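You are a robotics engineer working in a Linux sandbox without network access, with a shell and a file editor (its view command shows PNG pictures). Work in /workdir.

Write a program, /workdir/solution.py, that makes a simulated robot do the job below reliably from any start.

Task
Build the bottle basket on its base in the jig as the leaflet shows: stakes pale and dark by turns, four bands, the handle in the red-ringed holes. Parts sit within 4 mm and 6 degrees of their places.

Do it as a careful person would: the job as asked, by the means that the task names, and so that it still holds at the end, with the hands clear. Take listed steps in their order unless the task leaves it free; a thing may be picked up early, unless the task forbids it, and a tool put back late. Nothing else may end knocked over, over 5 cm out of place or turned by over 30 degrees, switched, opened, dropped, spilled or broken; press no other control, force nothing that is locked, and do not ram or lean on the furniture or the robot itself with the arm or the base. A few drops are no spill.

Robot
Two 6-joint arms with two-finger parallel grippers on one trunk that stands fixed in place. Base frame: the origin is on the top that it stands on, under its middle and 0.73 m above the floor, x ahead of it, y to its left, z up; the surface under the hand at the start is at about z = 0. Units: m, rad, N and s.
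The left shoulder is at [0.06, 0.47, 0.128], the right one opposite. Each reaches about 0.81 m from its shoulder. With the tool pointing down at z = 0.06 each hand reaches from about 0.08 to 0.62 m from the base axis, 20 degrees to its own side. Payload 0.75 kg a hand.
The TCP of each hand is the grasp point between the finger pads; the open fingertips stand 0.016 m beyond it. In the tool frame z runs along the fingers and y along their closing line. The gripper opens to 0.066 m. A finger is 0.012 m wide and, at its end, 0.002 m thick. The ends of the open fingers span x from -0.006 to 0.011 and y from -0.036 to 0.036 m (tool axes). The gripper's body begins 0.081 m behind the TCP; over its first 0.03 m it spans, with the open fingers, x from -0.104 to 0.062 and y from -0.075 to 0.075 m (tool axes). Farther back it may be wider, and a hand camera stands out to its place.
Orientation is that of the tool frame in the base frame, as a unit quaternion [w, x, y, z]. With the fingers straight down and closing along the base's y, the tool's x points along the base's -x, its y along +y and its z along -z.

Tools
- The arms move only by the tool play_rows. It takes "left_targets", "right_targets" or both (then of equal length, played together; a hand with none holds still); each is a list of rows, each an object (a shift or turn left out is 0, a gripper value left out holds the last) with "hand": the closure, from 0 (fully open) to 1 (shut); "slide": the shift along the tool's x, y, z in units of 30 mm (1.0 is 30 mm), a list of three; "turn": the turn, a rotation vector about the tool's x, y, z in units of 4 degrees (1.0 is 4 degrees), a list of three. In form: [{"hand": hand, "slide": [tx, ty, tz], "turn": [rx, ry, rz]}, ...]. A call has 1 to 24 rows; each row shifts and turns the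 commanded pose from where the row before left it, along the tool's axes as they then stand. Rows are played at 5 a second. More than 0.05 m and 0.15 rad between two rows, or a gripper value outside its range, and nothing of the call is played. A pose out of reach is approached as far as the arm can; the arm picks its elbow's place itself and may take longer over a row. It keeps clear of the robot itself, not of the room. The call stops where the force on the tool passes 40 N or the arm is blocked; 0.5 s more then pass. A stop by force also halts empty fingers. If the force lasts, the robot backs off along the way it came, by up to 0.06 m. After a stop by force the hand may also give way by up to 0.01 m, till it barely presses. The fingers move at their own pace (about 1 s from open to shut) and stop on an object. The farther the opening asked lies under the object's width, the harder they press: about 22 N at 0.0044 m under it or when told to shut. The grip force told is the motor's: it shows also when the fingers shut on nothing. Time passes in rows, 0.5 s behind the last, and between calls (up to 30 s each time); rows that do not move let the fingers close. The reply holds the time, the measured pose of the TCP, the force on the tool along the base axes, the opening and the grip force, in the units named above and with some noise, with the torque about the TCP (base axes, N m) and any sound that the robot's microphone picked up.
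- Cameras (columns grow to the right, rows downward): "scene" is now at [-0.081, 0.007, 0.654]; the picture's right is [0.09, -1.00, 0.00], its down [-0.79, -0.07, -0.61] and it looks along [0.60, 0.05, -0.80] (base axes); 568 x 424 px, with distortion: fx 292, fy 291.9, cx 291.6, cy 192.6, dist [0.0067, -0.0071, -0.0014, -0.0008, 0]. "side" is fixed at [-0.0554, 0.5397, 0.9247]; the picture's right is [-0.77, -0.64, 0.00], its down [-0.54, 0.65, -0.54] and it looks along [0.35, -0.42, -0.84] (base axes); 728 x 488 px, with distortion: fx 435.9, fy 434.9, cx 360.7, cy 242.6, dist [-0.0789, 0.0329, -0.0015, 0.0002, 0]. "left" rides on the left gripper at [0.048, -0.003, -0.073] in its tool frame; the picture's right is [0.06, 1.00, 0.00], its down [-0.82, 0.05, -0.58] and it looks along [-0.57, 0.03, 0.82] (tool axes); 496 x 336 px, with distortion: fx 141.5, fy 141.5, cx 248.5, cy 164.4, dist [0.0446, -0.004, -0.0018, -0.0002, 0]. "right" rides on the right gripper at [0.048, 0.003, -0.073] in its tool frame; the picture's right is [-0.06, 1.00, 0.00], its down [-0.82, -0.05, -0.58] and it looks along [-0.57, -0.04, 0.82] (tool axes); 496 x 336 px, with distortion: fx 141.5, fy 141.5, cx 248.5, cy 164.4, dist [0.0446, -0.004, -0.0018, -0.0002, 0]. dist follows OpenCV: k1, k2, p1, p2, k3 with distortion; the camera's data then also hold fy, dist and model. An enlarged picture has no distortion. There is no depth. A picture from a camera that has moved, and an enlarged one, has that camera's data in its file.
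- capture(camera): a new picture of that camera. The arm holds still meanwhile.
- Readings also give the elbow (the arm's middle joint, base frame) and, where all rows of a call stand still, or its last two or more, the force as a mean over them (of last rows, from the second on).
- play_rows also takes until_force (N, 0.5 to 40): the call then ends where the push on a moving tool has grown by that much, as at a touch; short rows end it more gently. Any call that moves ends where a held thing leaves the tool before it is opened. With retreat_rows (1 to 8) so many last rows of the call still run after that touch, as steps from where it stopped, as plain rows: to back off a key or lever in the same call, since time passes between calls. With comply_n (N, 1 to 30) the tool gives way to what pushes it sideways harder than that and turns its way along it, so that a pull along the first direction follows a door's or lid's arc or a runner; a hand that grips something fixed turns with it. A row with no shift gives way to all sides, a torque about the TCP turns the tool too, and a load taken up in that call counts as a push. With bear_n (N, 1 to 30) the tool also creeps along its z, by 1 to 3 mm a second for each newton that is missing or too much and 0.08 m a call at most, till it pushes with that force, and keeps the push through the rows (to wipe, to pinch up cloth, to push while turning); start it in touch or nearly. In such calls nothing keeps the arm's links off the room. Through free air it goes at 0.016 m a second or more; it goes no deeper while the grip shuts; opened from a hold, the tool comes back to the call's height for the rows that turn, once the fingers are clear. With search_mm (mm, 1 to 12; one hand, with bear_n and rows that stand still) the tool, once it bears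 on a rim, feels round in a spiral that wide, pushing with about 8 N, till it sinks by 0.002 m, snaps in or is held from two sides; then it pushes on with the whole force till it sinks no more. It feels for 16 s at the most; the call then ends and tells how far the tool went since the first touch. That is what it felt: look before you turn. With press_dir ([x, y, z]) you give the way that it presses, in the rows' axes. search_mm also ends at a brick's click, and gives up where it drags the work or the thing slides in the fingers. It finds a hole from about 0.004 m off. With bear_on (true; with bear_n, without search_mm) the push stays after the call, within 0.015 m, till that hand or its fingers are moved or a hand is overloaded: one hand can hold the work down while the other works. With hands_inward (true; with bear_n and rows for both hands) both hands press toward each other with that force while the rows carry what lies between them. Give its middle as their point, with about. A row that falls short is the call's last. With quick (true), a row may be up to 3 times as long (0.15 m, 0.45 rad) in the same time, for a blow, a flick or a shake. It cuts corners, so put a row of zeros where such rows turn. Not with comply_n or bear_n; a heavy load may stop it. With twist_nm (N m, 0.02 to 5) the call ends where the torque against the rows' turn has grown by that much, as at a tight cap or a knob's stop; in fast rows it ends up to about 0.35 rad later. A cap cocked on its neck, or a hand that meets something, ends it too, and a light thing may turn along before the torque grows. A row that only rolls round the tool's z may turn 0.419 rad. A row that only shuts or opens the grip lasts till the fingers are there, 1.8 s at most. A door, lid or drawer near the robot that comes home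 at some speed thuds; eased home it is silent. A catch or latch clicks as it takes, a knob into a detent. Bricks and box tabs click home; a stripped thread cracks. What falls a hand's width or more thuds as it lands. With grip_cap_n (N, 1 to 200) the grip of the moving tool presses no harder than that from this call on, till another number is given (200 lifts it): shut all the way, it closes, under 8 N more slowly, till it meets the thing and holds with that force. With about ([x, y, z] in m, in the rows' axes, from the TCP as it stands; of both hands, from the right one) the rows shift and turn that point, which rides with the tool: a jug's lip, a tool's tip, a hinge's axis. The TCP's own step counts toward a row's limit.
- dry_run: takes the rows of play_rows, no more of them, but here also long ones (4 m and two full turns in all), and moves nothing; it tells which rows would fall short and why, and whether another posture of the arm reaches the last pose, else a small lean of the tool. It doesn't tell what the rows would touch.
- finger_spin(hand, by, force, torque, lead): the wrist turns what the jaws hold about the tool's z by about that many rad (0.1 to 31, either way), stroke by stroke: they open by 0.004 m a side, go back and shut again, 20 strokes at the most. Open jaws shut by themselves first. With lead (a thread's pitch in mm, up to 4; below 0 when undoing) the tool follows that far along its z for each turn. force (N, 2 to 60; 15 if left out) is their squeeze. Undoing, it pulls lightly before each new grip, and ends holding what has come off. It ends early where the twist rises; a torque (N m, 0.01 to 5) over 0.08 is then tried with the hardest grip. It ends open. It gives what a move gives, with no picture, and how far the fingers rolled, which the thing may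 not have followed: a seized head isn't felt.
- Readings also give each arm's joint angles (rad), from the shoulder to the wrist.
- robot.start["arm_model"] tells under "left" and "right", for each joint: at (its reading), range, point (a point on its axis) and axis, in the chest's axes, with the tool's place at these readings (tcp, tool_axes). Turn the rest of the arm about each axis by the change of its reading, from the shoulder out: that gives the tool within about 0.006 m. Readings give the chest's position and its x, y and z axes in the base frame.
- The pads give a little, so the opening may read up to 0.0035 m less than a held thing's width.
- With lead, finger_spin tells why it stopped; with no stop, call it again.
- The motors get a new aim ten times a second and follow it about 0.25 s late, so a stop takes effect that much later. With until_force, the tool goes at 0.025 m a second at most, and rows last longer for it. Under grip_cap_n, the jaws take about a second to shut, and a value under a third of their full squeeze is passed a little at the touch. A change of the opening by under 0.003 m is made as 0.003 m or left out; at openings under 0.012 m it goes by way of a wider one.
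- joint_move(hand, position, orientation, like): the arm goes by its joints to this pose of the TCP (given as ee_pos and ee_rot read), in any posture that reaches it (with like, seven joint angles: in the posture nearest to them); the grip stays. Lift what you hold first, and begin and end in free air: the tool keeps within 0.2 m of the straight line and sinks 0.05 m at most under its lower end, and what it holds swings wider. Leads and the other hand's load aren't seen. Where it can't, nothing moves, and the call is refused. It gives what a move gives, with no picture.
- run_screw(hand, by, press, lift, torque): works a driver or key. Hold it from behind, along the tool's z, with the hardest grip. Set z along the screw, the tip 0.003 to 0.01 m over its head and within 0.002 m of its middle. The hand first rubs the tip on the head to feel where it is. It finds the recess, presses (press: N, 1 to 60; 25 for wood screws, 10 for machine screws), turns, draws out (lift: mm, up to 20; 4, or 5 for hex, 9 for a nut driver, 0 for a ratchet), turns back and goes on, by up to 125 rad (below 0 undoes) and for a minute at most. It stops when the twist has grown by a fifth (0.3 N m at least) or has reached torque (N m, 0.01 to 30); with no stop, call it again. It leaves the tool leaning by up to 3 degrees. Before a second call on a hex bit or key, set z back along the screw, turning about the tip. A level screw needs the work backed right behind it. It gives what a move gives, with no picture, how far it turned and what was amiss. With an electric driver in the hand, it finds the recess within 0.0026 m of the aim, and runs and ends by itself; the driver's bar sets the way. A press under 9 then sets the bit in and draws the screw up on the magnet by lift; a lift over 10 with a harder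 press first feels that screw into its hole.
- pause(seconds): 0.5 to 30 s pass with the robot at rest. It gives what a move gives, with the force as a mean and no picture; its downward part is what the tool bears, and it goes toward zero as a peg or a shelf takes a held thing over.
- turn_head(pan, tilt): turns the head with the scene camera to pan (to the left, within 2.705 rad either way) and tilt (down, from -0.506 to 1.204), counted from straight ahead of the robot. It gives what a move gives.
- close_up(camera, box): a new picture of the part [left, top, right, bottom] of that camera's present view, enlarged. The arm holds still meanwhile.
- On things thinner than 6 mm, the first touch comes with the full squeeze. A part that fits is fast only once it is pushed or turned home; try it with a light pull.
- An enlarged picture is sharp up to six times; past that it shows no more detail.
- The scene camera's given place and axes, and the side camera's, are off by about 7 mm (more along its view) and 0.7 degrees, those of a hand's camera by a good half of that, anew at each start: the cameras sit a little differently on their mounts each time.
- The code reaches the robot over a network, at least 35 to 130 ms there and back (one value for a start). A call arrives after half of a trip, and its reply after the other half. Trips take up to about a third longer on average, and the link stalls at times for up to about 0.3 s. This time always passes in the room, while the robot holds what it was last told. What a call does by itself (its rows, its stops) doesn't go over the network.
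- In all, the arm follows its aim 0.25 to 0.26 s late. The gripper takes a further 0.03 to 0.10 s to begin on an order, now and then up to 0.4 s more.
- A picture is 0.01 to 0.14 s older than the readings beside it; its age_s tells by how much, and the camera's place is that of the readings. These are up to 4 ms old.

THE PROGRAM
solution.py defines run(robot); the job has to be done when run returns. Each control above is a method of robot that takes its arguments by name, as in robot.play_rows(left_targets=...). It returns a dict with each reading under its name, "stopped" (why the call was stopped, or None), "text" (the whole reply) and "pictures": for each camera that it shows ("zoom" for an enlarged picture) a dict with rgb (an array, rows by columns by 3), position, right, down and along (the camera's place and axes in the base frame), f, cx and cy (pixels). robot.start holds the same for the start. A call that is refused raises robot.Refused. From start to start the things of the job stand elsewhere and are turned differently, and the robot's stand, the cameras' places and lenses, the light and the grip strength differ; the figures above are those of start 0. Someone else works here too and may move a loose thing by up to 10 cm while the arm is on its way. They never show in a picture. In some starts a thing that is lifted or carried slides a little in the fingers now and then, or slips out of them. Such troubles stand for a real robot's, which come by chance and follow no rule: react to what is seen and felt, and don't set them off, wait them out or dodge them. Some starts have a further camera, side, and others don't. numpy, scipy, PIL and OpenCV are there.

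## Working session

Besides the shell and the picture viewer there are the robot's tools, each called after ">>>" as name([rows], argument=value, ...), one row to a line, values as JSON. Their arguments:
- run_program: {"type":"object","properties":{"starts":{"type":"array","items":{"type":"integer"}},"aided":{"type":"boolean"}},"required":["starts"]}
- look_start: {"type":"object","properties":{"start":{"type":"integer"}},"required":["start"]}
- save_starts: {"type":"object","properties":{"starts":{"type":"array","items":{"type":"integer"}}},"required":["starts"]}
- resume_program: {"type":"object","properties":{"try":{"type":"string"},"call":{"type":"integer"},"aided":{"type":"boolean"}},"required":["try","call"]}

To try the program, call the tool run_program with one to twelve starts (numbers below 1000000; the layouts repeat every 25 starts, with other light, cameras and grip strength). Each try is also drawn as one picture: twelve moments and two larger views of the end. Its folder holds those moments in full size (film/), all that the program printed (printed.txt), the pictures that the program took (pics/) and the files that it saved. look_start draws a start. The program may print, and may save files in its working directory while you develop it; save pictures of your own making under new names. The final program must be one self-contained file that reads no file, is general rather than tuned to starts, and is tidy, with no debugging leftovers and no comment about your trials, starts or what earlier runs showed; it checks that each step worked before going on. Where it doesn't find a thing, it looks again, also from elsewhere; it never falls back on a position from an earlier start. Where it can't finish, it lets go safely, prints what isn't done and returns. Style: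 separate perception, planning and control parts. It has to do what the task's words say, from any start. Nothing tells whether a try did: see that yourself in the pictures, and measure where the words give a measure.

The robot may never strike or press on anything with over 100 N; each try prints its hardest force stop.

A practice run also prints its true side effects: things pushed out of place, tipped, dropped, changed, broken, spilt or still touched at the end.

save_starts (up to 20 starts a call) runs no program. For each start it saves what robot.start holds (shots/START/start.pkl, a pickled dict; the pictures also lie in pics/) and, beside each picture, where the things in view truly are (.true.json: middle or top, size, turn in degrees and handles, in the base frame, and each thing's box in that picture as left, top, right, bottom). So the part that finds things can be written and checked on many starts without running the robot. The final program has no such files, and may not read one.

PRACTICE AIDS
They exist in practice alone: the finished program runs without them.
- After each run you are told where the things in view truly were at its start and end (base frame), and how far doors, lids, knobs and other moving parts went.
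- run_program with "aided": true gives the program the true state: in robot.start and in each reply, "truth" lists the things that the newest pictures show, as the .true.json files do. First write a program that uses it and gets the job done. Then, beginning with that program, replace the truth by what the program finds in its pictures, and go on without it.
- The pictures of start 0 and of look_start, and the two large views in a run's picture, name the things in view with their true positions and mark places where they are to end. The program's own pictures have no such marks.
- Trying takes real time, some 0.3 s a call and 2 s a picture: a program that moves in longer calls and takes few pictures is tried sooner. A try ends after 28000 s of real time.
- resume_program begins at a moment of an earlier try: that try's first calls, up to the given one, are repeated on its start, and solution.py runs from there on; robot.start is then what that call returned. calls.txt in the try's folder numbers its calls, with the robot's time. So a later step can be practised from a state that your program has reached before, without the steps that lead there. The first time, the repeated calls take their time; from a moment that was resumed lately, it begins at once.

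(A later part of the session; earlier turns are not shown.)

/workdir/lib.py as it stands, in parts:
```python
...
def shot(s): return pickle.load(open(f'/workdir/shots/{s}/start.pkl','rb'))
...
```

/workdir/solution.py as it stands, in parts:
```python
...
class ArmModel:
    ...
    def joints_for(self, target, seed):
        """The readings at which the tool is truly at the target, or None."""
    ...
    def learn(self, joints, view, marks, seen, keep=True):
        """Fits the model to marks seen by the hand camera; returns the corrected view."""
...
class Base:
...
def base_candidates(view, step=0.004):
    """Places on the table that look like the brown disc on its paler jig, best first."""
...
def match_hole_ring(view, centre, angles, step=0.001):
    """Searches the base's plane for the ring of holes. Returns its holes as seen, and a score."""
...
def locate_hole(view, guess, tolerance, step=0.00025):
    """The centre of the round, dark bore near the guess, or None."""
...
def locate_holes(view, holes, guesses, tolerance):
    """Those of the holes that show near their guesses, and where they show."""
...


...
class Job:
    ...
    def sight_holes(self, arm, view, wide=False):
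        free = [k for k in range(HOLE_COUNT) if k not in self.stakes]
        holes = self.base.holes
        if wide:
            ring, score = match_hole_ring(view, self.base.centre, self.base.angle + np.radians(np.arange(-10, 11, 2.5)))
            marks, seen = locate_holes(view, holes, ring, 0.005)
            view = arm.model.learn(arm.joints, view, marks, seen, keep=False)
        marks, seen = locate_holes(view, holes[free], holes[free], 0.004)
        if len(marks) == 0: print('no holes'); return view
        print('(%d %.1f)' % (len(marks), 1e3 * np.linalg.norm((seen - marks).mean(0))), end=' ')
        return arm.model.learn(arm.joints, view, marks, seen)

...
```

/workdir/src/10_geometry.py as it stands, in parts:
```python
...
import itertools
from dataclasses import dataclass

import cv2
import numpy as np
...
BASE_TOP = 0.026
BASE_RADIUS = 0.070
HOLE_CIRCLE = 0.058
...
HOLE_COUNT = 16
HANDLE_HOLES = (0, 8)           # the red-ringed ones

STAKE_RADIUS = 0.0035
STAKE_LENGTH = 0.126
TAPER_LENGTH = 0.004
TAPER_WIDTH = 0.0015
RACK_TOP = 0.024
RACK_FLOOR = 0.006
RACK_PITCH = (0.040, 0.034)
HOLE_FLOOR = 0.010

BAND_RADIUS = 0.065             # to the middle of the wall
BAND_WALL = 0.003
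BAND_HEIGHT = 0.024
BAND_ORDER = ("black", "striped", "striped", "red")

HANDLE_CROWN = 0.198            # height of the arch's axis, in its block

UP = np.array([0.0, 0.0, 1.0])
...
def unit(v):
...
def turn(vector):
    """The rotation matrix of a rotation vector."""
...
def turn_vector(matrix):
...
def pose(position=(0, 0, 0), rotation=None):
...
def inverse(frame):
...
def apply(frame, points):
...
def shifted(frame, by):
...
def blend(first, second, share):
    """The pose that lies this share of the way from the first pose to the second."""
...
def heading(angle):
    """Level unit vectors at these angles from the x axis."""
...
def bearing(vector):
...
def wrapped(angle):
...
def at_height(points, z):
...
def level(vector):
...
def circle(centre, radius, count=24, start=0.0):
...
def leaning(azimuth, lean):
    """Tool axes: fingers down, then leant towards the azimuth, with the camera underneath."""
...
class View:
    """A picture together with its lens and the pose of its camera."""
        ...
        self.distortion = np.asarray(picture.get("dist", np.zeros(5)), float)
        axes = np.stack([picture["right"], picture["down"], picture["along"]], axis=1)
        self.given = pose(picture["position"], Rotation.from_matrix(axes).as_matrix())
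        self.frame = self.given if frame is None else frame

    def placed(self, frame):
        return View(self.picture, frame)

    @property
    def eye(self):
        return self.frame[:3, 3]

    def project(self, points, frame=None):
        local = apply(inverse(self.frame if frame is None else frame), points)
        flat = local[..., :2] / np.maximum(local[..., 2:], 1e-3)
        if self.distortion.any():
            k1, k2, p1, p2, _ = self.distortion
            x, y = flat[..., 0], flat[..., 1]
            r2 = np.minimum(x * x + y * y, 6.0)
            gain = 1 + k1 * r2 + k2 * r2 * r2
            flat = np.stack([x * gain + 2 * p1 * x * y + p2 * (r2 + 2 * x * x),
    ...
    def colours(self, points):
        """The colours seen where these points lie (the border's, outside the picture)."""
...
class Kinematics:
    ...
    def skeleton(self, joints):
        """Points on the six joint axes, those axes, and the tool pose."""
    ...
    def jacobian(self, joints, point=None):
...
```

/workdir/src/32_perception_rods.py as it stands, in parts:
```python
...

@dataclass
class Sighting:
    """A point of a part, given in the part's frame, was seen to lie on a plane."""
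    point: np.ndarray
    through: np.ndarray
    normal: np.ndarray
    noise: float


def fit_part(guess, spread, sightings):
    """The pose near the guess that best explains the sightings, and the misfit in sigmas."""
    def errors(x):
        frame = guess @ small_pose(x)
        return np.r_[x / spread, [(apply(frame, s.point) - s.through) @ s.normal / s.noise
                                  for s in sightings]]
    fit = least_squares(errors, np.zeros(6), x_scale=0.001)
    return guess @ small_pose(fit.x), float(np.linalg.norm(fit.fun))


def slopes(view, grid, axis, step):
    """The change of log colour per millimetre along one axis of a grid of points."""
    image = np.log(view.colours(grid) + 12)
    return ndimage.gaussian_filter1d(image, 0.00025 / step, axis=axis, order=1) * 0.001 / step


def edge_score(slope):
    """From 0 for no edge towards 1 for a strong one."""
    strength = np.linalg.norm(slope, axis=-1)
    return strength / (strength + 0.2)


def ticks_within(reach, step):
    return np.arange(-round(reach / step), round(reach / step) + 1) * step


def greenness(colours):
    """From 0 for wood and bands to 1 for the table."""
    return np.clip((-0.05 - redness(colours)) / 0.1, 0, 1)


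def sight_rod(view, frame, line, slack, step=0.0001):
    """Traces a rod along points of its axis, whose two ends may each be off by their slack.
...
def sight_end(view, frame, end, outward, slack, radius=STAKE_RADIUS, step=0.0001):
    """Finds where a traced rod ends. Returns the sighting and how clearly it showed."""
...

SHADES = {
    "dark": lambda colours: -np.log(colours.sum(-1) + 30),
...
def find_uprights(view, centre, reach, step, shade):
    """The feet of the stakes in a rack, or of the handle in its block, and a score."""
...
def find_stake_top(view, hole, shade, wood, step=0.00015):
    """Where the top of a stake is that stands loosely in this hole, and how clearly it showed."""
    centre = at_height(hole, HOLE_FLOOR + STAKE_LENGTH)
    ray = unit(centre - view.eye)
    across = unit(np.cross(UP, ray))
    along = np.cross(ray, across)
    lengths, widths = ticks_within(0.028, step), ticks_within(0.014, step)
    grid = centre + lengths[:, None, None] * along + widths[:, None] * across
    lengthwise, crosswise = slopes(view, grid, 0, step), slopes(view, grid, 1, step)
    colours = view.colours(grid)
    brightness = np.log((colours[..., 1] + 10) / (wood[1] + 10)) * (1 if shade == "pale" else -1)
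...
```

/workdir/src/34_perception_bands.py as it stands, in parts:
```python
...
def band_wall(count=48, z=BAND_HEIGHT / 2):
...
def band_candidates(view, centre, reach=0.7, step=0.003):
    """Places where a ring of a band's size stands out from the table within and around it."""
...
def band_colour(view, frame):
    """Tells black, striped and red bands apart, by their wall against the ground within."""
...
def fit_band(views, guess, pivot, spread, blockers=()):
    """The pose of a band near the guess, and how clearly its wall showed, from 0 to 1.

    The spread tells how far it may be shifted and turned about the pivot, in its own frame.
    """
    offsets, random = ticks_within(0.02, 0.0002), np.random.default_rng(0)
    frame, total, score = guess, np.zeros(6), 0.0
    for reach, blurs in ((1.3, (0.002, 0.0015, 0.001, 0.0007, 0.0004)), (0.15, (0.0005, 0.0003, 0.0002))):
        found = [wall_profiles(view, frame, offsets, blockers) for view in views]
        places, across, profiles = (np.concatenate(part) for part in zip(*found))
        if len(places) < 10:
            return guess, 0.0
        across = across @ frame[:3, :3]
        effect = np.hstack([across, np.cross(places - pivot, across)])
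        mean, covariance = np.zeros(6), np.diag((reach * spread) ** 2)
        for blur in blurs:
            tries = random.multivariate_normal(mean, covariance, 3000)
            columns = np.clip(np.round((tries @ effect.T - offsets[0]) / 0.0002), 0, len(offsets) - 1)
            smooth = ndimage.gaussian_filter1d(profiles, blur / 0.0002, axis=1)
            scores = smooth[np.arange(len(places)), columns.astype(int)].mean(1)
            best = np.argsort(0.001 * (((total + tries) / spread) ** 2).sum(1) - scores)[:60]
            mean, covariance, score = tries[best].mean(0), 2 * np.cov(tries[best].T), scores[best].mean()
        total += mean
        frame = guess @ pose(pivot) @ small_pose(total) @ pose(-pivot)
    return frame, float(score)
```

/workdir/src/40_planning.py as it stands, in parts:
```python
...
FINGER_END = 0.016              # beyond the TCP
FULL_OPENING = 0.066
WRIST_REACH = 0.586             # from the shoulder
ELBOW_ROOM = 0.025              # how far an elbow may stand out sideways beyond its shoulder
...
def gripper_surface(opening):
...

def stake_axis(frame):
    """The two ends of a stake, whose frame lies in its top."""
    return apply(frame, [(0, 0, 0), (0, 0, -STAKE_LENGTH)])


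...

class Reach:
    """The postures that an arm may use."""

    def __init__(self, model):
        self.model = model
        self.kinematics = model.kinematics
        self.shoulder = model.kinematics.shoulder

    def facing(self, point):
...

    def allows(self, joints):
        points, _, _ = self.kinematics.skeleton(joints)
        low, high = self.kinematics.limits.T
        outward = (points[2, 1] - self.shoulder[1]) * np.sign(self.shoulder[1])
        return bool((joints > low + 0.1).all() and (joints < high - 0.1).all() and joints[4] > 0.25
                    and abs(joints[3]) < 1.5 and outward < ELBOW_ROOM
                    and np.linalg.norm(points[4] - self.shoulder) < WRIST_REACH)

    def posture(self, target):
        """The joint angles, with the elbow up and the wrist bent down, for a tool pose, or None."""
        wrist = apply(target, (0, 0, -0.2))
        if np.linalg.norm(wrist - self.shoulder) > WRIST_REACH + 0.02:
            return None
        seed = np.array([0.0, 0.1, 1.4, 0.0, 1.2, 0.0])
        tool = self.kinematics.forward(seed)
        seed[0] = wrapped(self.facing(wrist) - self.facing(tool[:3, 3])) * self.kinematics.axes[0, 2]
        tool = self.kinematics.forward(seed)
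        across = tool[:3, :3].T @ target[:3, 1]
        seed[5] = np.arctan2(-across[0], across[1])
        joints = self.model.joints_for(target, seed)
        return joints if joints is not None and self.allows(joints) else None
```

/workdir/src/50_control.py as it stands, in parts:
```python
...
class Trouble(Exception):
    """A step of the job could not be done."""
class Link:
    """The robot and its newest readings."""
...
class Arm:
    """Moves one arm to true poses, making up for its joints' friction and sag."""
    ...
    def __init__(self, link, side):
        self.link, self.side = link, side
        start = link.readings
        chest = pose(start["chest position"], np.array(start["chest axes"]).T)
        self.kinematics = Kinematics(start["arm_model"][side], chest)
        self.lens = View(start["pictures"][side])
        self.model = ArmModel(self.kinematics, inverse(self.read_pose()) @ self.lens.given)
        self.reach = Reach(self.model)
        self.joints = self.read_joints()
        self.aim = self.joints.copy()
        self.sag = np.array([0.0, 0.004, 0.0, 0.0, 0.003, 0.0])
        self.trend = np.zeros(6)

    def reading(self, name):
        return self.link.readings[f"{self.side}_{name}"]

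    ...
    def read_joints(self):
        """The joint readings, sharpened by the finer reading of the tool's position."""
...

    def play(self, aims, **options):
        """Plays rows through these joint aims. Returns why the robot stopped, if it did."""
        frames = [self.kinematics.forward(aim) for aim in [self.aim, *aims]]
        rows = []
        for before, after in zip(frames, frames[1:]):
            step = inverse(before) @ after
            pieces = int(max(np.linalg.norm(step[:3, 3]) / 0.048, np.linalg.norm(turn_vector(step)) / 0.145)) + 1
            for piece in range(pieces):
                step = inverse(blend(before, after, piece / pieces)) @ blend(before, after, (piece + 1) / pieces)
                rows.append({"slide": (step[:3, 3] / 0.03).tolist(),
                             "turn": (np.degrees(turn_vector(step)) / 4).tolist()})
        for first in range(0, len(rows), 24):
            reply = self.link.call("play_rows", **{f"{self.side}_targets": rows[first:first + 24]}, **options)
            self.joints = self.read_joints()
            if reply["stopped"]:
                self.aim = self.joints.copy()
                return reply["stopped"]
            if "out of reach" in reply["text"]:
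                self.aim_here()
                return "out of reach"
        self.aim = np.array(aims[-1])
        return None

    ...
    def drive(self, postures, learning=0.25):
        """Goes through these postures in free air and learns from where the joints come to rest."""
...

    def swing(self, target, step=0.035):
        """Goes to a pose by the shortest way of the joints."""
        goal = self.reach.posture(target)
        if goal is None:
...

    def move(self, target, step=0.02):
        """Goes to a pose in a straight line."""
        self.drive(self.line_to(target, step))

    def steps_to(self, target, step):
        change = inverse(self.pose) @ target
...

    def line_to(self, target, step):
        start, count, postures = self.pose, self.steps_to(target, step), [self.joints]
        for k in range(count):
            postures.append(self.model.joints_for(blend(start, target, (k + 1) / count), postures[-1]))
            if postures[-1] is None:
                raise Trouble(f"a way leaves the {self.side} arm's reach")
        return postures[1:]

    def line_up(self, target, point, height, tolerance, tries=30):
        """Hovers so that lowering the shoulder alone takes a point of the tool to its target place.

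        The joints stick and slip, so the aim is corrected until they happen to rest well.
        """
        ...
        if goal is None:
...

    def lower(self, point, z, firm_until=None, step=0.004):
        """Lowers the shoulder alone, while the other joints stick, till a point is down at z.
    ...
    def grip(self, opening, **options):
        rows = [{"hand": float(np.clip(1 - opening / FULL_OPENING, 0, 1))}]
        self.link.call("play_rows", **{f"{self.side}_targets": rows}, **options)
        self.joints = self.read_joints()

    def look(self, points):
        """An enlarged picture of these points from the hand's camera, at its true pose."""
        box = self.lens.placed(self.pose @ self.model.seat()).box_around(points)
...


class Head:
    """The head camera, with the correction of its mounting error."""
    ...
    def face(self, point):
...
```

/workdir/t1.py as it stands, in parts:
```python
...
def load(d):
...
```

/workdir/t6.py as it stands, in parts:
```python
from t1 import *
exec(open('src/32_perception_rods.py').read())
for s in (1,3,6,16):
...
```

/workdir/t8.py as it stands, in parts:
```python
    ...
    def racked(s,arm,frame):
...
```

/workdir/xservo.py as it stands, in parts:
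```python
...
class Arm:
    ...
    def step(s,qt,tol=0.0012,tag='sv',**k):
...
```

View /workdir/v/a.png

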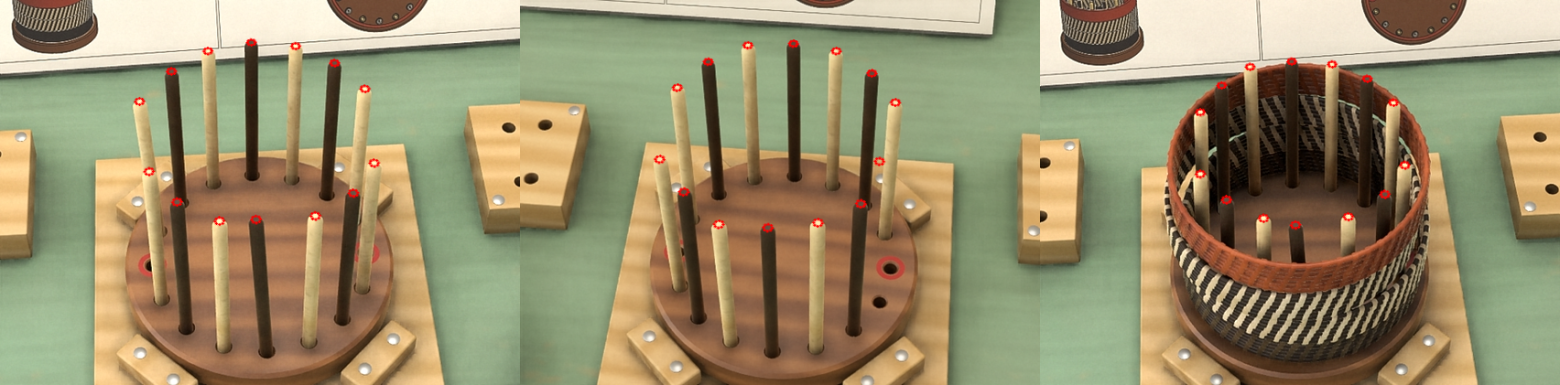

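```bash
cd /workdir && cp -r src old/src_v1 && python3 - <<'E'
import re
s=open('src/10_geometry.py').read()
s=s.replace("""STAKE_RADIUS = 0.0035
STAKE_LENGTH = 0.126
""","""HOLE_FLOOR = 0.010
JIG_RADIUS = 0.125              # to its corners

STAKE_RADIUS = 0.0035           # the handle is made of the same rod
STAKE_LENGTH = 0.126
STAKE_TOP = HOLE_FLOOR + STAKE_LENGTH
STAKE_HOLES = {"dark": (2, 4, 6, 10, 12, 14), "pale": (1, 3, 5, 7, 9, 11, 13, 15)}
""").replace("HANDLE_HOLES = (0, 8)           # the red-ringed ones\n\nHOLE_FLOOR","HANDLE_HOLES = (0, 8)           # the red-ringed ones\nHOLE_FLOOR")
s=s.replace("RACK_PITCH = (0.040, 0.034)\nHOLE_FLOOR = 0.010\n","RACK_PITCH = (0.040, 0.034)\n")
s=s.replace("HANDLE_CROWN = 0.198            # height of the arch's axis, in its block\n","LEG_LENGTH = 0.135              # of the handle, up to its half-round arch\nHANDLE_SPAN = 2 * HOLE_CIRCLE\nBLOCK_TOP = 0.034\n")
open('src/10_geometry.py','w').write(s)

s=open('src/32_perception_rods.py').read()
s=s.replace("centre = at_height(hole, HOLE_FLOOR + STAKE_LENGTH)","centre = at_height(hole, STAKE_TOP)")
s=s.replace('''SHADES = {''','''@dataclass
class Rod:
    """A stretch of a part's rod that a picture may show."""
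    line: np.ndarray
    slack: tuple

    def sight(self, view, frame):
        return sight_rod(view, frame, self.line, self.slack)


@dataclass
class End:
    """An end of a part's rod that a picture may show."""
    point: np.ndarray
    outward: np.ndarray
    slack: float

    def sight(self, view, frame):
        return sight_end(view, frame, self.point, self.outward, self.slack)


@dataclass
class Measurement:
    frame: np.ndarray
    scores: np.ndarray          # how clearly each feature showed
    misfit: float               # in sigmas

    def shows(self, features=slice(None)):
        return bool((self.scores[features] > CLEAR).all() and self.misfit < 7)


def measure_part(guess, spread, looks):
    """Fits a part to its features, one after the other. Each look is (view, features, noise gain)."""
    frame, misfit, sightings, scores = guess, 0.0, [], []
    for view, features, gain in looks:
        for feature in features:
            seen, score = feature.sight(view, frame)
            scores.append(score)
            if score > CLEAR:
                sightings += [Sighting(s.point, s.through, s.normal, gain * s.noise) for s in seen]
                frame, misfit = fit_part(guess, np.asarray(spread), sightings)
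    return Measurement(frame, np.array(scores), misfit)


# A stake's frame lies in its top. The handle's lies in the top of one leg, with x towards the other.
TOP = np.zeros(3)
TIP = -STAKE_LENGTH * UP
HANDLE_TIPS = np.array([(0, 0, -LEG_LENGTH), (HANDLE_SPAN, 0, -LEG_LENGTH)])


def shaft(upper, lower, x=0.0):
    """Points of a stake's or leg's axis between two depths below its top."""
    return np.linspace((x, 0, -upper), (x, 0, -lower), 40)


def arch(first, last, count=30):
    """Points of the handle's arch between two angles, in degrees."""
    angles = np.radians(np.linspace(first, last, count))
    return HOLE_CIRCLE * np.stack([1 - np.cos(angles), np.zeros(count), np.sin(angles)], axis=1)


SHADES = {''')
s=s.replace('''@dataclass
class Sighting:''','''CLEAR = 0.3                     # the least score of an edge that is believed


@dataclass
class Sighting:''')
open('src/32_perception_rods.py','w').write(s)

s=open('src/40_planning.py').read()
a=s.index('def stake_axis'); b=s.index('class Reach')
s=s[:a]+'''def pillar(centre, radius, top):
    """An obstacle: an upright cylinder that stands on the table."""
    return (centre[0], centre[1], radius, top)


def clearance(points, pillars):
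    """The least gap between points and pillars."""
    pillars = np.reshape(pillars, (-1, 4))
    aside = np.linalg.norm(points[:, None, :2] - pillars[:, :2], axis=-1) - pillars[:, 2]
    return float(np.maximum(aside, points[:, 2:] - pillars[:, 3]).min(initial=1.0))


def sight_gap(eye, target, pillars):
    """How far beside an upright target the other rods appear, at the target's distance."""
    pillars = np.reshape(pillars, (-1, 4))
    ahead = level(target - eye)
    others = level(pillars[pillars[:, 2] <= STAKE_RADIUS, :3] - eye)
    depth = others @ unit(ahead) / np.linalg.norm(ahead)
    beside = np.abs(others @ np.cross(UP, unit(ahead)))
    gaps = (beside - STAKE_RADIUS) / np.maximum(depth, 1e-3) - STAKE_RADIUS
    return float(gaps[(depth > 0.15) & (depth < 1.7)].min(initial=1.0))


class Scene:
    """What is known of the things on the table."""

    def __init__(self, shoulders):
        self.shoulders = shoulders
        self.base = None
        self.racks = {}             # by shade: the places of the holes
        self.racked = {}            # by shade: which of them still hold a stake
        self.block = None           # the places of the handle's feet in its block
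        self.handle = None          # its frame, unless a hand holds it
        self.stakes = set()         # the holes of the base that are filled
        self.loose_bands = []       # colour and middle of each band on the table
        self.layers = 0             # how many bands are on the basket

    def stake_pillars(self):
        return [pillar(self.base.holes[index], STAKE_RADIUS, STAKE_TOP) for index in self.stakes]

    def pillars(self):
        found = [pillar((0, 0), 0.052, 0.07), pillar((-0.01, 0), 0.04, 1.0)]        # the head's post
        for shoulder in self.shoulders:
            found += [pillar(shoulder, 0.118, 0.03), pillar(shoulder, 0.075, 0.2)]
        if self.base is None:
            return found
        found += [pillar(self.base.centre, JIG_RADIUS, BASE_TOP), *self.stake_pillars(),
                  pillar(self.base.centre, BAND_OUTSIDE, BASE_TOP + self.layers * BAND_HEIGHT)]
        for shade, places in self.racks.items():
            found += [pillar(place, 0.022, RACK_TOP) for place in places]
            found += [pillar(places[k], STAKE_RADIUS, RACK_FLOOR + STAKE_LENGTH) for k in self.racked[shade]]
        if self.block is not None:
            found += [pillar(place, 0.024, BLOCK_TOP) for place in np.linspace(*self.block, 5)]
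        if self.handle is not None:
            found += [pillar(p, 0.006, p[2] + 0.008) for p in apply(self.handle, arch(0, 180, 15))]
        return found + [pillar(middle, BAND_OUTSIDE, BAND_HEIGHT) for _, middle in self.loose_bands]


'''+s[b:]
a=s.index('    def allows'); b=s.index('    def posture')
s=s[:a]+'''    def allows(self, joints):
        points, _, _ = self.kinematics.skeleton(joints)
        low, high = self.kinematics.limits.T
        elbow, wrist = (points[[2, 4], 1] - self.shoulder[1]) * np.sign(self.shoulder[1])
        return bool((joints > low + 0.1).all() and (joints < high - 0.1).all() and joints[4] > 0.25
                    and abs(joints[3]) < 1.5 and elbow < max(ELBOW_ROOM, wrist)
                    and np.linalg.norm(points[4] - self.shoulder) < WRIST_REACH)

'''+s[b:]
s+='''
    def reaches(self, target, lifts=(0.0,)):
        return all(self.posture(shifted(target, lift * UP)) is not None for lift in lifts)

    def raised(self, joints, rise):
        """A posture with the tool higher: straight up if that is possible, else by the shoulder."""
        straight = self.model.joints_for(shifted(self.model.tool(joints), rise * UP), joints)
        if straight is not None and self.allows(straight):
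            return straight
        swung = joints + np.eye(6)[1] * rise / self.kinematics.jacobian(joints)[0][2, 1]
        return swung if self.allows(swung) else joints

    def between(self, start, goal, step=0.035):
        """Postures on the joints' shortest way, with the tool about a step apart."""
        change = inverse(self.model.tool(start)) @ self.model.tool(goal)
        count = int(max(np.linalg.norm(change[:3, 3]), np.linalg.norm(turn_vector(change)) / 4) / step) + 1
        return list(np.linspace(start, goal, count + 1)[1:])

    def route(self, start, goal, shape, pillars):
        """Postures to the goal, high enough that points of the tool keep clear of the pillars."""
        def gap(postures):
            return min(clearance(apply(self.model.tool(joints), shape), pillars) for joints in postures)

        needed = min(0.02, gap([start, goal]) - 0.002)
        routes = [self.between(start, goal)]
        for rise in (0.03, 0.06, 0.1, 0.15):
            if gap(routes[-1]) >= needed:
                return routes[-1]
            corners = [start, self.raised(start, rise), self.raised(goal, rise), goal]
            routes.append([joints for leg in zip(corners, corners[1:]) for joints in self.between(*leg)])
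        best = max(routes, key=gap)
        return best if gap(best) > min(needed, 0.004) else None


SWIVELS = np.radians([0, 8, -8, 16, -16, 24, -24, 32, -32, 40, -40])
SURVEY_VIEWS = [                # swivel, lean, aim ahead (degrees), aim aside, height of the camera
    (0, 35, 5, 0.0, 0.31), (30, 30, 5, 0.3, 0.29), (-30, 30, 5, -0.3, 0.29),
    (0, 15, 15, 0.0, 0.27), (45, 20, 10, -0.3, 0.25), (-45, 20, 10, 0.3, 0.25),
    (0, 45, -2, 0.0, 0.24), (20, 40, 0, -0.4, 0.24), (-20, 40, 0, 0.4, 0.24),
    (-55, 12, 20, 0.4, 0.27), (55, 12, 20, -0.4, 0.27)]


def parking_pose(reach):
    azimuth = -0.17 * np.sign(reach.shoulder[1])
    return pose(at_height(reach.shoulder + 0.35 * heading(azimuth), 0.31), leaning(azimuth, 0.4))


def viewing_pose(reach, point, view, pillars):
    """A free tool pose from which the hand's camera sees a point much as described, or None."""
    swivel, lean, ahead, aside, height = view
    for more in range(0, 25, 5):
        axes = leaning(reach.facing(point) + np.radians(swivel), np.radians(lean + more))
        ray = axes @ (-np.tan(np.radians(ahead - more / 2)), aside, 1.0)
        eye = point + ray * (height - point[2]) / ray[2]
        target = pose(eye - axes @ reach.model.camera_seat[:3, 3], axes)
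        if clearance(apply(target, gripper_surface(FULL_OPENING)), pillars) > 0.03 and reach.reaches(target):
            return target
    return None


def rod_hold(lean, height, azimuth=0.0):
    """The tool's pose, in a part's frame, when it pinches the part's upright rod at a height."""
    axes = leaning(azimuth, lean)
    return pose(height * UP - 0.006 * axes[:, 2], axes)


def stake_stance(reach, top, hold, opening, pillars, lift, sighted):
    """The best way to turn the frame of a stake with its top here, and a score; or None."""
    best = None
    for swivel in SWIVELS:
        frame = pose(top, turn((reach.facing(top) + swivel) * UP))
        tool = frame @ hold
        gap = clearance(apply(tool, gripper_surface(opening)), pillars)
        sight = sight_gap(apply(tool, reach.model.seat()[:3, 3]), top, pillars) if sighted else 0.0
        score = 2 * min(gap, 0.006) + 0.5 * min(sight, 0.008) - 0.003 * abs(swivel)
        if (best is None or score > best[0]) and reach.reaches(tool, (0, lift)):
            best = (score, frame)
    return best


def plan_stake(reach, top, hole, pillars):
    """A hold that suits both the rack and the hole, and the stake's frame at the rack; or None."""
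    plans = []
    for lean in np.radians([25, 30, 35, 40]):
        hold = rod_hold(lean, -0.010)
        pick = stake_stance(reach, top, hold, 0.020, pillars, 0.04, True)
        place = stake_stance(reach, at_height(hole, STAKE_TOP + 0.005), hold, 0.014, pillars, 0.025, False)
        if pick and place:
            plans.append((pick[0] + place[0] - 0.005 * lean, hold, pick[1]))
    return max(plans, key=lambda plan: plan[0])[1:] if plans else None


def carrying_pose(reach, frame, held, height):
    """The tool pose that has a stake's tip at a height, leant back if it must be; or None."""
    tip = pose(at_height(apply(frame, TIP), height), frame[:3, :3])
    for lean in np.radians(np.arange(0, 41, 5)):
        tool = tip @ pose(rotation=turn([0, -lean, 0])) @ pose(-TIP) @ inverse(held)
        if reach.reaches(tool):
            return tool
    return None


@dataclass
class BandPlan:
    hold: np.ndarray            # the tool's pose in the band's frame
    pinch: np.ndarray           # the pinched point of the wall
    pick: np.ndarray            # the band's frame where it is taken
    place: np.ndarray           # and as low round the stakes as the fingers can go


def band_place(reach, scene, side, lean):
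    """The hold, the pinch and the lowest frame of a band, with the fingers at a red hole; or None."""
    pinch = np.array([0, -side * BAND_RADIUS, 0.019])
    axes = leaning(0, lean)
    hold = pose(pinch - (FINGER_END - 0.006) * axes[:, 2], axes)
    fingers, stakes = apply(hold, gripper_surface(0.009)), scene.stake_pillars()
    heights = np.arange(BASE_TOP + scene.layers * BAND_HEIGHT + 0.002, STAKE_TOP - 0.015, 0.002)
    for z, hole, shift in itertools.product(heights, HANDLE_HOLES, (0.0, 0.04, 0.08, 0.12)):
        yaw = bearing(scene.base.holes[hole] - scene.base.centre) + side * (np.pi / 2 + shift)
        frame = pose(at_height(scene.base.centre, z), turn(yaw * UP))
        if np.cos(yaw - reach.facing(scene.base.centre)) > 0 and clearance(apply(frame, fingers), stakes) > 0.001 \\
                and reach.reaches(frame @ hold, (STAKE_TOP + 0.03 - z, 0)):
            return hold, pinch, frame
    return None


def plan_band(reach, scene, lying):
    """How this arm can take a band that lies so and put it round the stakes, or None."""
    pillars, facing = scene.pillars(), reach.facing(lying[:3, 3])
    inward = -np.sign(reach.shoulder[1])
    for side, lean in itertools.product((inward, -inward), np.radians([6, 12, 18, 24, 30])):
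        placing = band_place(reach, scene, side, lean)
        if placing is None:
            continue
        hold, pinch, place = placing
        picks = []
        for swivel in np.radians(np.arange(-110, 111, 10)):
            frame = lying @ pose(rotation=turn((facing + swivel - bearing(lying[:3, 0])) * UP))
            tool = frame @ hold
            gap = clearance(apply(tool, gripper_surface(0.03)), pillars)
            room = np.linalg.norm(level(tool[:3, 3] - reach.shoulder))
            picks.append((3 * min(gap, 0.025) + min(room, 0.3) - 0.02 * abs(swivel), gap, frame))
        for _, gap, frame in sorted(picks, key=lambda pick: -pick[0]):
            if gap > 0.001 and reach.reaches(frame @ hold, (0, 0.06, STAKE_TOP + 0.025 - frame[2, 3])):
                return BandPlan(hold, pinch, frame, place)
    return None


def plan_nudge(reach, point, direction, pillars):
    """A pose of the open hand from which one closing finger sweeps up to a point; or None."""
    for lean, sign in itertools.product(np.radians([0, 8, 16, 24, 32]), (1, -1)):
        azimuth = bearing(direction) + sign * np.pi / 2
        axes = leaning(azimuth, lean)
        tool = pose(point + 0.021 * direction - (FINGER_END - 0.003) * axes[:, 2], axes)
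        if np.cos(azimuth - reach.facing(point)) > -0.2 \\
                and clearance(apply(tool, gripper_surface(FULL_OPENING)), pillars) > 0.004 \\
                and reach.reaches(tool, (0, STAKE_TOP + 0.025 - point[2])):
            return tool
    return None


def plan_handle(reach, scene, standing):
    """A hold on the standing handle's first leg, and the handle's frame in the basket; or None."""
    plans = []
    for hole, lean, azimuth in itertools.product(HANDLE_HOLES, (28, 33, 38, 43), (-45, -35, -25, 25, 35, 45)):
        foot = scene.base.holes[hole]
        seat = pose(at_height(foot, HOLE_FLOOR + LEG_LENGTH), turn(bearing(scene.base.centre - foot) * UP))
        hold = rod_hold(np.radians(lean), 0.002, np.radians(azimuth))
        swivels = [wrapped(bearing(frame[:3, 0]) + np.radians(azimuth) - reach.facing(frame[:3, 3]))
                   for frame in (seat, standing)]
        cost = abs(np.degrees(swivels[0])) + 0.3 * abs(np.degrees(swivels[1])) + 2 * lean + abs(abs(azimuth) - 35)
        plans.append((cost, hold, seat))
    for _, hold, seat in sorted(plans, key=lambda plan: plan[0]):
        if reach.reaches(seat @ hold, (STAKE_LENGTH + 0.012, 0)) and reach.reaches(standing @ hold, (0, 0.14)):
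            return hold, seat
    return None
'''
open('src/40_planning.py','w').write(s)
s=open('src/10_geometry.py').read()
s=s.replace("BAND_HEIGHT = 0.024\n","BAND_OUTSIDE = BAND_RADIUS + BAND_WALL / 2\nBAND_HEIGHT = 0.024\n")
open('src/10_geometry.py','w').write(s)

s=open('src/50_control.py').read()
a=s.index('    def swing'); b=s.index('    def move')
s=s[:a]+'''    def travel(self, target, pillars):
        """Goes to a pose by a route that keeps the hand and its load clear of the pillars."""
        goal = None if target is None else self.reach.posture(target)
        if goal is None:
            raise Trouble(f"a place is beyond the {self.side} arm's reach")
        route = self.reach.route(self.joints, goal, self.shape, pillars)
        if route is None:
            raise Trouble(f"the {self.side} arm's way is blocked")
        self.drive(route)

    def rise(self, by, step=0.02):
        """Goes up as straight as the arm's reach allows."""
        if self.reach.reaches(self.pose, (by,)):
            self.move(shifted(self.pose, by * UP), step)
        else:
            self.drive(self.reach.between(self.joints, self.reach.raised(self.joints, by), step))

'''+s[b:]
a=s.index('    def steps_to'); b=s.index('    def line_up')
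s=s[:a]+'''    def line_to(self, target, step):
        start, postures = self.pose, [self.joints]
        change = inverse(start) @ target
        count = int(max(np.linalg.norm(change[:3, 3]), np.linalg.norm(turn_vector(change)) / 4) / step) + 1
        for k in range(count):
            postures.append(self.model.joints_for(blend(start, target, (k + 1) / count), postures[-1]))
            if postures[-1] is None:
                raise Trouble(f"a way leaves the {self.side} arm's reach")
        return postures[1:]

'''+s[b:]
s=s.replace('''        self.trend = np.zeros(6)

''','''        self.trend = np.zeros(6)
        self.load = np.zeros((0, 3))            # points of what it holds, in the tool frame

''')
s=s.replace('''    def play(self, aims''','''    @property
    def shape(self):
        return np.vstack([gripper_surface(self.opening), self.load])

    def play(self, aims''')
s=s.replace('''        rows = [{"hand": float(np.clip(1 - opening / FULL_OPENING, 0, 1))}]
''','''        self.load = self.load[:0]
        rows = [{"hand": float(np.clip(1 - opening / FULL_OPENING, 0, 1))}]
''')
open('src/50_control.py','w').write(s)
E
cat > src/60_job.py <<'E'


# ======================================================================================
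# The job
# ======================================================================================

def persist(step, tries, *arguments):
    """Runs a step again after a trouble, up to so many times in all."""
    for left in reversed(range(tries)):
        try:
            return step(*arguments)
        except Trouble as trouble:
            note("TROUBLE", trouble)  # dev
            if not left:
                raise trouble


def search_offsets(step):
    """Level offsets to try after misses: none twice, then ever wider round about."""
    return [np.zeros(3)] * 2 + [step * np.sqrt(1 + k / 3) * heading(2.4 * k) for k in range(10)]


class Workshop:
    """The robot, what it knows of the table, and the moves that all steps share."""

    def __init__(self, robot):
        self.link = Link(robot)
        self.arms = [Arm(self.link, side) for side in ("left", "right")]
        self.head = Head(self.link)
        self.scene = Scene([arm.reach.shoulder for arm in self.arms])

    def arms_near(self, point):
        return sorted(self.arms, key=lambda arm: np.linalg.norm(arm.reach.shoulder - point))

    def travel(self, arm, target):
        """Takes an arm to a pose, with the other one out of its way."""
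        for other in self.arms:
            if other is not arm:
                self.park(other)
        arm.travel(target, self.scene.pillars())

    def park(self, arm):
        target = parking_pose(arm.reach)
        if np.linalg.norm(arm.pose[:3, 3] - target[:3, 3]) < 0.05:
            return
        lowest = apply(arm.pose, arm.shape)[:, 2].min()
        if lowest < STAKE_TOP + 0.01:
            arm.rise(STAKE_TOP + 0.02 - lowest)
        arm.travel(target, self.scene.pillars())

    def clear_view(self):
        for arm in self.arms:
            self.park(arm)

    def head_views(self):
        """The head's view of the table, then views turned to either side."""
        yield self.head.survey()
        for place in ((0.3, 0.3, 0), (0.3, -0.3, 0), (0.3, 0.0, 0)):
            yield self.head.face(np.array(place))

    def look_at_basket(self):
        self.clear_view()
        outline = self.scene.base.outline
        return self.head.look(np.vstack([outline, at_height(outline, STAKE_TOP + 0.015)]))

    def find_base(self):
        for view in self.head_views():
            for guess in base_candidates(view):
                found = find_base(self.head.look(Base(guess, 0.0).outline), guess)
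                if found:
                    self.scene.base, placed = found
                    self.head.correction = inverse(placed.given) @ placed.frame
                    return
        raise Trouble("the base was not found")

    def find_holder(self, shade):
        """The feet of the rods that stand in a rack or in the handle's block."""
        for view in self.head_views():
            feet, _ = find_uprights(view, self.scene.base.centre, 0.45, 0.003, shade)
            near = self.head.look(np.vstack([circle(feet.mean(0) + z * UP, 0.08) for z in (0, 0.15)]))
            feet, score = find_uprights(near, feet.mean(0), 0.085, 0.001, shade)
            note(shade, mm(feet.mean(0) - self.scene.base.centre), score)  # dev
            if score > 0.5:
                return feet
        raise Trouble(f"the {shade} rods were not found")

    def survey(self):
        scene = self.scene
        self.clear_view()
        self.find_base()
        note(scene.base)  # dev
        for shade in STAKE_HOLES:
            scene.racks[shade] = self.find_holder(shade)
            scene.racked[shade] = set(range(len(scene.racks[shade])))
        scene.block = self.find_holder("handle")
        scene.handle = standing_handle(*scene.block)

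    def sight_holes(self, arm, view, search=False):
        """Refines the arm's model by the empty holes in its view. Returns the corrected view."""
        base = self.scene.base
        if search:
            ring, _ = match_hole_ring(view, base.centre, base.angle + np.radians(np.arange(-10, 11, 2.5)))
            marks, seen = locate_holes(view, base.holes, ring, 0.005)
            if len(marks) >= 6:
                view = arm.model.learn(arm.joints, view, marks, seen, keep=False)
        empty = base.holes[[k for k in range(HOLE_COUNT) if k not in self.scene.stakes]]
        marks, seen = locate_holes(view, empty, empty, 0.004)
        if len(marks) == 0:
            return view
        note("(%d %.1f)" % (len(marks), 1e3 * np.linalg.norm((seen - marks).mean(0))), end=" ")  # dev
        arm.sightings += len(marks)
        return arm.model.learn(arm.joints, view, marks, seen)

    def calibrate(self, arm):
        base = self.scene.base
        basket = pillar(base.centre, BASE_RADIUS, STAKE_TOP)
        for view in SURVEY_VIEWS:
            target = viewing_pose(arm.reach, base.centre, view, [basket, *self.scene.pillars()])
            if target is not None:
                self.travel(arm, target)
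                self.sight_holes(arm, arm.look(base.outline), search=arm.sightings < 36)
        note("\n", arm.side, mm(arm.model.values))  # dev
        if arm.sightings < 50:
            raise Trouble(f"the {arm.side} hand's camera did not find the holes")

    def nudge(self, point, direction):
        """Pushes whatever stands out beyond a point back to it, with the pad of one finger."""
        for arm in self.arms_near(point):
            tool = plan_nudge(arm.reach, point, direction, self.scene.stake_pillars())
            if tool is None:
                continue
            lift = STAKE_TOP + 0.025 - point[2]
            arm.grip(FULL_OPENING)
            self.travel(arm, shifted(tool, lift * UP))
            arm.line_up(shifted(tool, (lift - 0.012) * UP), TOP, 0.012, 0.002)
            arm.move(tool, 0.008)
            pad = apply(arm.pose, (0, 0, FINGER_END - 0.003))
            note("nudge", arm.side, mm(pad - point - 0.021 * direction), end=" ")  # dev
            arm.grip(2 * (pad - point) @ direction)
            arm.grip(FULL_OPENING)
            arm.rise(lift, 0.012)
            return
        note("no nudge", end=" ")  # dev


class StakeWork:
    """Takes stakes from their racks and stands them in the base."""

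    OUTLINE = shaft(0.0, STAKE_LENGTH)[::3]

    def __init__(self, shop):
        self.shop, self.scene = shop, shop.scene

    def set_all(self, shade):
        arm = self.shop.arms_near(self.scene.racks[shade].mean(0))[0]
        holes = self.scene.base.holes
        order = sorted(STAKE_HOLES[shade], key=lambda k: -np.linalg.norm(holes[k] - arm.reach.shoulder))
        self.locate_rack(arm, shade)
        for _ in range(3):
            for index in order:
                if index not in self.scene.stakes:
                    persist(self.set_one, 3, arm, shade, index)
                    checkpoint()  # dev
            self.find_tops()
            if self.scene.stakes >= set(order):
                return
        raise Trouble(f"not all {shade} stakes stand")

    def locate_rack(self, arm, shade):
        """Corrects the rack's place by the camera of the hand that will take from it."""
        middle = self.scene.racks[shade].mean(0)
        for swivel in (0, 25, -25):
            target = viewing_pose(arm.reach, at_height(middle, 0.07), (swivel, 35, 2, 0.0, 0.25),
                                  self.scene.pillars())
            if target is None:
                continue
            self.shop.travel(arm, target)
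            view = arm.look(np.vstack([circle(middle + z * UP, 0.075) for z in (0.02, 0.14)]))
            feet, score = find_uprights(view, middle, 0.08, 0.001, shade)
            note("rack", shade, mm(feet.mean(0) - middle), score)  # dev
            if score > 0.5 and np.linalg.norm(feet.mean(0) - middle) < 0.015:
                self.scene.racks[shade] = feet
                return

    def set_one(self, arm, shade, index):
        note("\n%d" % ncall(), shade, index, end=" ")  # dev
        hole = self.scene.base.holes[index]
        held = self.take_racked(arm, shade, hole)
        self.insert(arm, held, hole)
        self.scene.stakes.add(index)

    def take_racked(self, arm, shade, hole):
        """Draws the nearest stake out of its rack. Returns its frame in the tool frame."""
        scene, feet = self.scene, self.scene.racks[shade]
        if not scene.racked[shade]:
            raise Trouble(f"no {shade} stake is left in the rack")
        slot = min(scene.racked[shade], key=lambda k: np.linalg.norm(feet[k] - arm.reach.shoulder))
        top = at_height(feet[slot], RACK_FLOOR + STAKE_LENGTH)
        others = [p for p in scene.pillars() if p != pillar(top, STAKE_RADIUS, top[2])]
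        plan = plan_stake(arm.reach, top, hole, others)
        if plan is None:
            raise Trouble("a stake or its hole is out of reach")
        hold, frame = plan
        self.shop.travel(arm, carrying_pose(arm.reach, frame, inverse(hold), RACK_FLOOR + 0.06))
        arm.grip(0.020)
        for aside in (0.0, 0.012, -0.012):
            arm.move(shifted(frame @ hold, 0.036 * UP + aside * frame[:3, 1]))
            seen = self.measure_racked(arm, frame)
            if seen.shows() and self.pinch(arm, pose(seen.frame[:3, 3], frame[:3, :3]) @ hold):
                break
        else:
            raise Trouble(f"a {shade} stake could not be gripped")
        scene.racked[shade].remove(slot)
        held = inverse(arm.pose) @ pose(seen.frame[:3, 3], frame[:3, :3])
        held[1, 3] = 0.0
        arm.load = apply(held, self.OUTLINE)
        arm.move(shifted(arm.pose, 0.03 * UP), 0.008)
        arm.move(carrying_pose(arm.reach, frame, held, STAKE_TOP + 0.014))
        return held

    def measure_racked(self, arm, frame):
        view = arm.look(apply(frame, [(0, 0.015, 0.02), (0, -0.015, 0.02), (0, 0, -0.09)]))
        features = [Rod(shaft(0.006, 0.08), (0.006, 0.005)), End(TOP, UP, 0.006)]
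        seen = measure_part(frame, (0.004, 0.004, 0.001, 0.015, 0.015, 0.001), [(view, features, 1)])
        note("racked", mm((inverse(frame) @ seen.frame)[:3, 3]), seen.scores, seen.misfit, end=" ")  # dev
        return seen

    def pinch(self, arm, tool):
        """Comes down beside a rod and grips it. If it is not felt, opens and goes up again."""
        arm.line_up(tool, TOP, 0.028, 0.0012)
        arm.lower(TOP, tool[2, 3], step=0.007)
        arm.grip(0.0)
        note("op", arm.opening * 1e3, end=" ")  # dev
        if arm.holds(2 * STAKE_RADIUS):
            return True
        arm.grip(0.020)
        arm.rise(0.036)
        return False

    def measure_held(self, arm, held, tip_shows):
        """The stake's frame in the tool frame, as the hand's camera shows it."""
        if not arm.holds(2 * STAKE_RADIUS):
            raise Trouble("a stake has slipped from the fingers")
        view = arm.look(apply(arm.pose @ held, [(0, 0, 0.012), (-0.02, 0, -0.14), (0.02, 0, -0.126)]))
        features = [Rod(shaft(0.03, 0.12 if tip_shows else 0.105), (0.003, 0.006)), End(TOP, UP, 0.007)]
        if tip_shows:
            view = self.shop.sight_holes(arm, view)
            features.append(End(TIP, -UP, 0.007))
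        frame = arm.pose @ held
        seen = measure_part(frame, (0.002, 0.001, 0.004, 0.02, 0.05, 0.001), [(view, features, 1)])
        note("held", mm(apply(inverse(frame) @ seen.frame, [TOP, TIP]) - [TOP, TIP]), seen.scores, seen.misfit, end=" ")  # dev
        held = inverse(arm.pose) @ seen.frame
        arm.load = apply(held, self.OUTLINE)
        return held

    def insert(self, arm, held, hole):
        """Carries a stake into the ring, measures it there, and lets it down into its hole."""
        scene = self.scene
        stance = stake_stance(arm.reach, at_height(hole, STAKE_TOP + 0.005), inverse(held), 0.014,
                              scene.pillars(), 0.025, False)
        if stance is None:
            raise Trouble("a hole is out of reach")
        axes = stance[1][:3, :3]
        middle = pose(scene.base.centre, axes)
        self.shop.travel(arm, carrying_pose(arm.reach, middle, held, STAKE_TOP + 0.019))
        for offset in search_offsets(0.0009):
            arm.move(carrying_pose(arm.reach, middle, held, 0.05))
            held = self.measure_held(arm, held, tip_shows=True)
            tip = apply(held, TIP)
            target = pose(at_height(hole + offset @ axes.T, BASE_TOP) - TIP, axes) @ inverse(held)
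            arm.move(shifted(target, 0.018 * UP))
            note("lu", ncall(), end=" ")  # dev
            arm.line_up(target, tip, 0.007, 0.0008)
            note(ncall(), end=" ")  # dev
            arm.lower(tip, BASE_TOP - 0.011, firm_until=BASE_TOP - 0.003)
            note(ncall(), mm(apply(arm.pose, tip) - hole), end=" ")  # dev
            held = self.measure_held(arm, held, tip_shows=False)
            if apply(arm.pose @ held, TIP)[2] < BASE_TOP - 0.006:
                arm.grip(0.014)
                arm.move(shifted(arm.pose, 0.03 * UP), 0.01)
                return
            note("MISS\n    ", end="")  # dev
            arm.move(shifted(arm.pose, 0.025 * UP), 0.01)
        raise Trouble("a stake does not go into its hole")

    def find_tops(self):
        """The tops of the stakes in the base, by hole. A hole that is seen empty is marked so."""
        view, base = self.shop.look_at_basket(), self.scene.base
        wood = np.median(view.colours(circle(base.centre + (0.015, 0, 0), 0.02)[None])[0], axis=0)
        tops = {}
        for shade, indices in STAKE_HOLES.items():
            for index in self.scene.stakes.intersection(indices):
                top, score = find_stake_top(view, base.holes[index], shade, wood)
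                if score > CLEAR and locate_hole(view, base.holes[index], 0.002) is None:
                    tops[index] = top
                else:
                    note("MISSING", index, score)  # dev
                    self.scene.stakes.remove(index)
        note("\ntops", *["%d%s" % (k, mm((t - base.holes[k])[:2])) for k, t in tops.items() if np.linalg.norm((t - base.holes[k])[:2]) > 0.002])  # dev
        return tops

    def gather(self):
        """Tips those stakes inward whose tops would stand in a band's way."""
        centre = self.scene.base.centre
        for _ in range(3):
            outward = [level(top - centre) for top in self.find_tops().values()]
            outward = [unit(v) for v in outward if np.linalg.norm(v) > HOLE_CIRCLE + 0.0018]
            if not outward:
                return
            for direction in outward:
                point = centre + (HOLE_CIRCLE + STAKE_RADIUS - 0.0015) * direction
                self.shop.nudge(at_height(point, STAKE_TOP - 0.012), -direction)


class BandWork:
    """Lays the bands round the stakes."""

    OUTLINE = np.vstack([band_wall(24, 0.0), band_wall(24, BAND_HEIGHT)])
    SEEN = 0.4                  # the least score of a band that is believed

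    def __init__(self, shop, stakes):
        self.shop, self.scene, self.stakes = shop, shop.scene, stakes

    def set_next(self):
        colour = BAND_ORDER[self.scene.layers]
        note("\n%d" % ncall(), colour, end=" ")  # dev
        self.stakes.gather()
        arm, plan = self.choose(self.find(colour))
        held = self.take(arm, plan)
        held = self.slip_over(arm, plan, held)
        arm.move(plan.place @ inverse(held), 0.006)
        note("let go", mm((arm.pose @ held)[:3, 3] - self.scene.base.centre), end=" ")  # dev
        arm.grip(0.009)
        arm.rise(STAKE_TOP + 0.01 - plan.place[2, 3], 0.012)
        self.centre_top_band()
        self.scene.layers += 1
        checkpoint()  # dev

    def find(self, colour):
        """The frame of a band of this colour on the table. Notes where the others lie."""
        scene = self.scene
        self.shop.clear_view()
        for view in self.shop.head_views():
            scene.loose_bands = []
            for middle, score in band_candidates(view, scene.base.centre - (0.1, 0, 0)):
                if score < 0.6 or np.linalg.norm(middle - scene.base.centre) < JIG_RADIUS:
                    continue
                near = self.shop.head.look(circle(middle, 0.095))
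                frame, score = fit_band([near], pose(middle), TOP, (0.004, 0.004, 0.0005, 0.003, 0.003, 0.001))
                if score > self.SEEN:
                    scene.loose_bands.append((band_colour(near, frame), level(frame[:3, 3])))
            note([(c, mm(m[:2])) for c, m in scene.loose_bands], end=" ")  # dev
            for k in np.argsort([middle[1] for _, middle in scene.loose_bands]):
                if scene.loose_bands[k][0] == colour:
                    return pose(scene.loose_bands.pop(k)[1])
        raise Trouble(f"no {colour} band was found")

    def choose(self, lying):
        for arm in self.shop.arms_near(lying[:3, 3]):
            plan = plan_band(arm.reach, self.scene, lying)
            if plan is not None:
                return arm, plan
        raise Trouble("a band is out of reach")

    def take(self, arm, plan):
        """Lifts a band by its wall. Returns its frame in the tool frame."""
        frame = plan.pick
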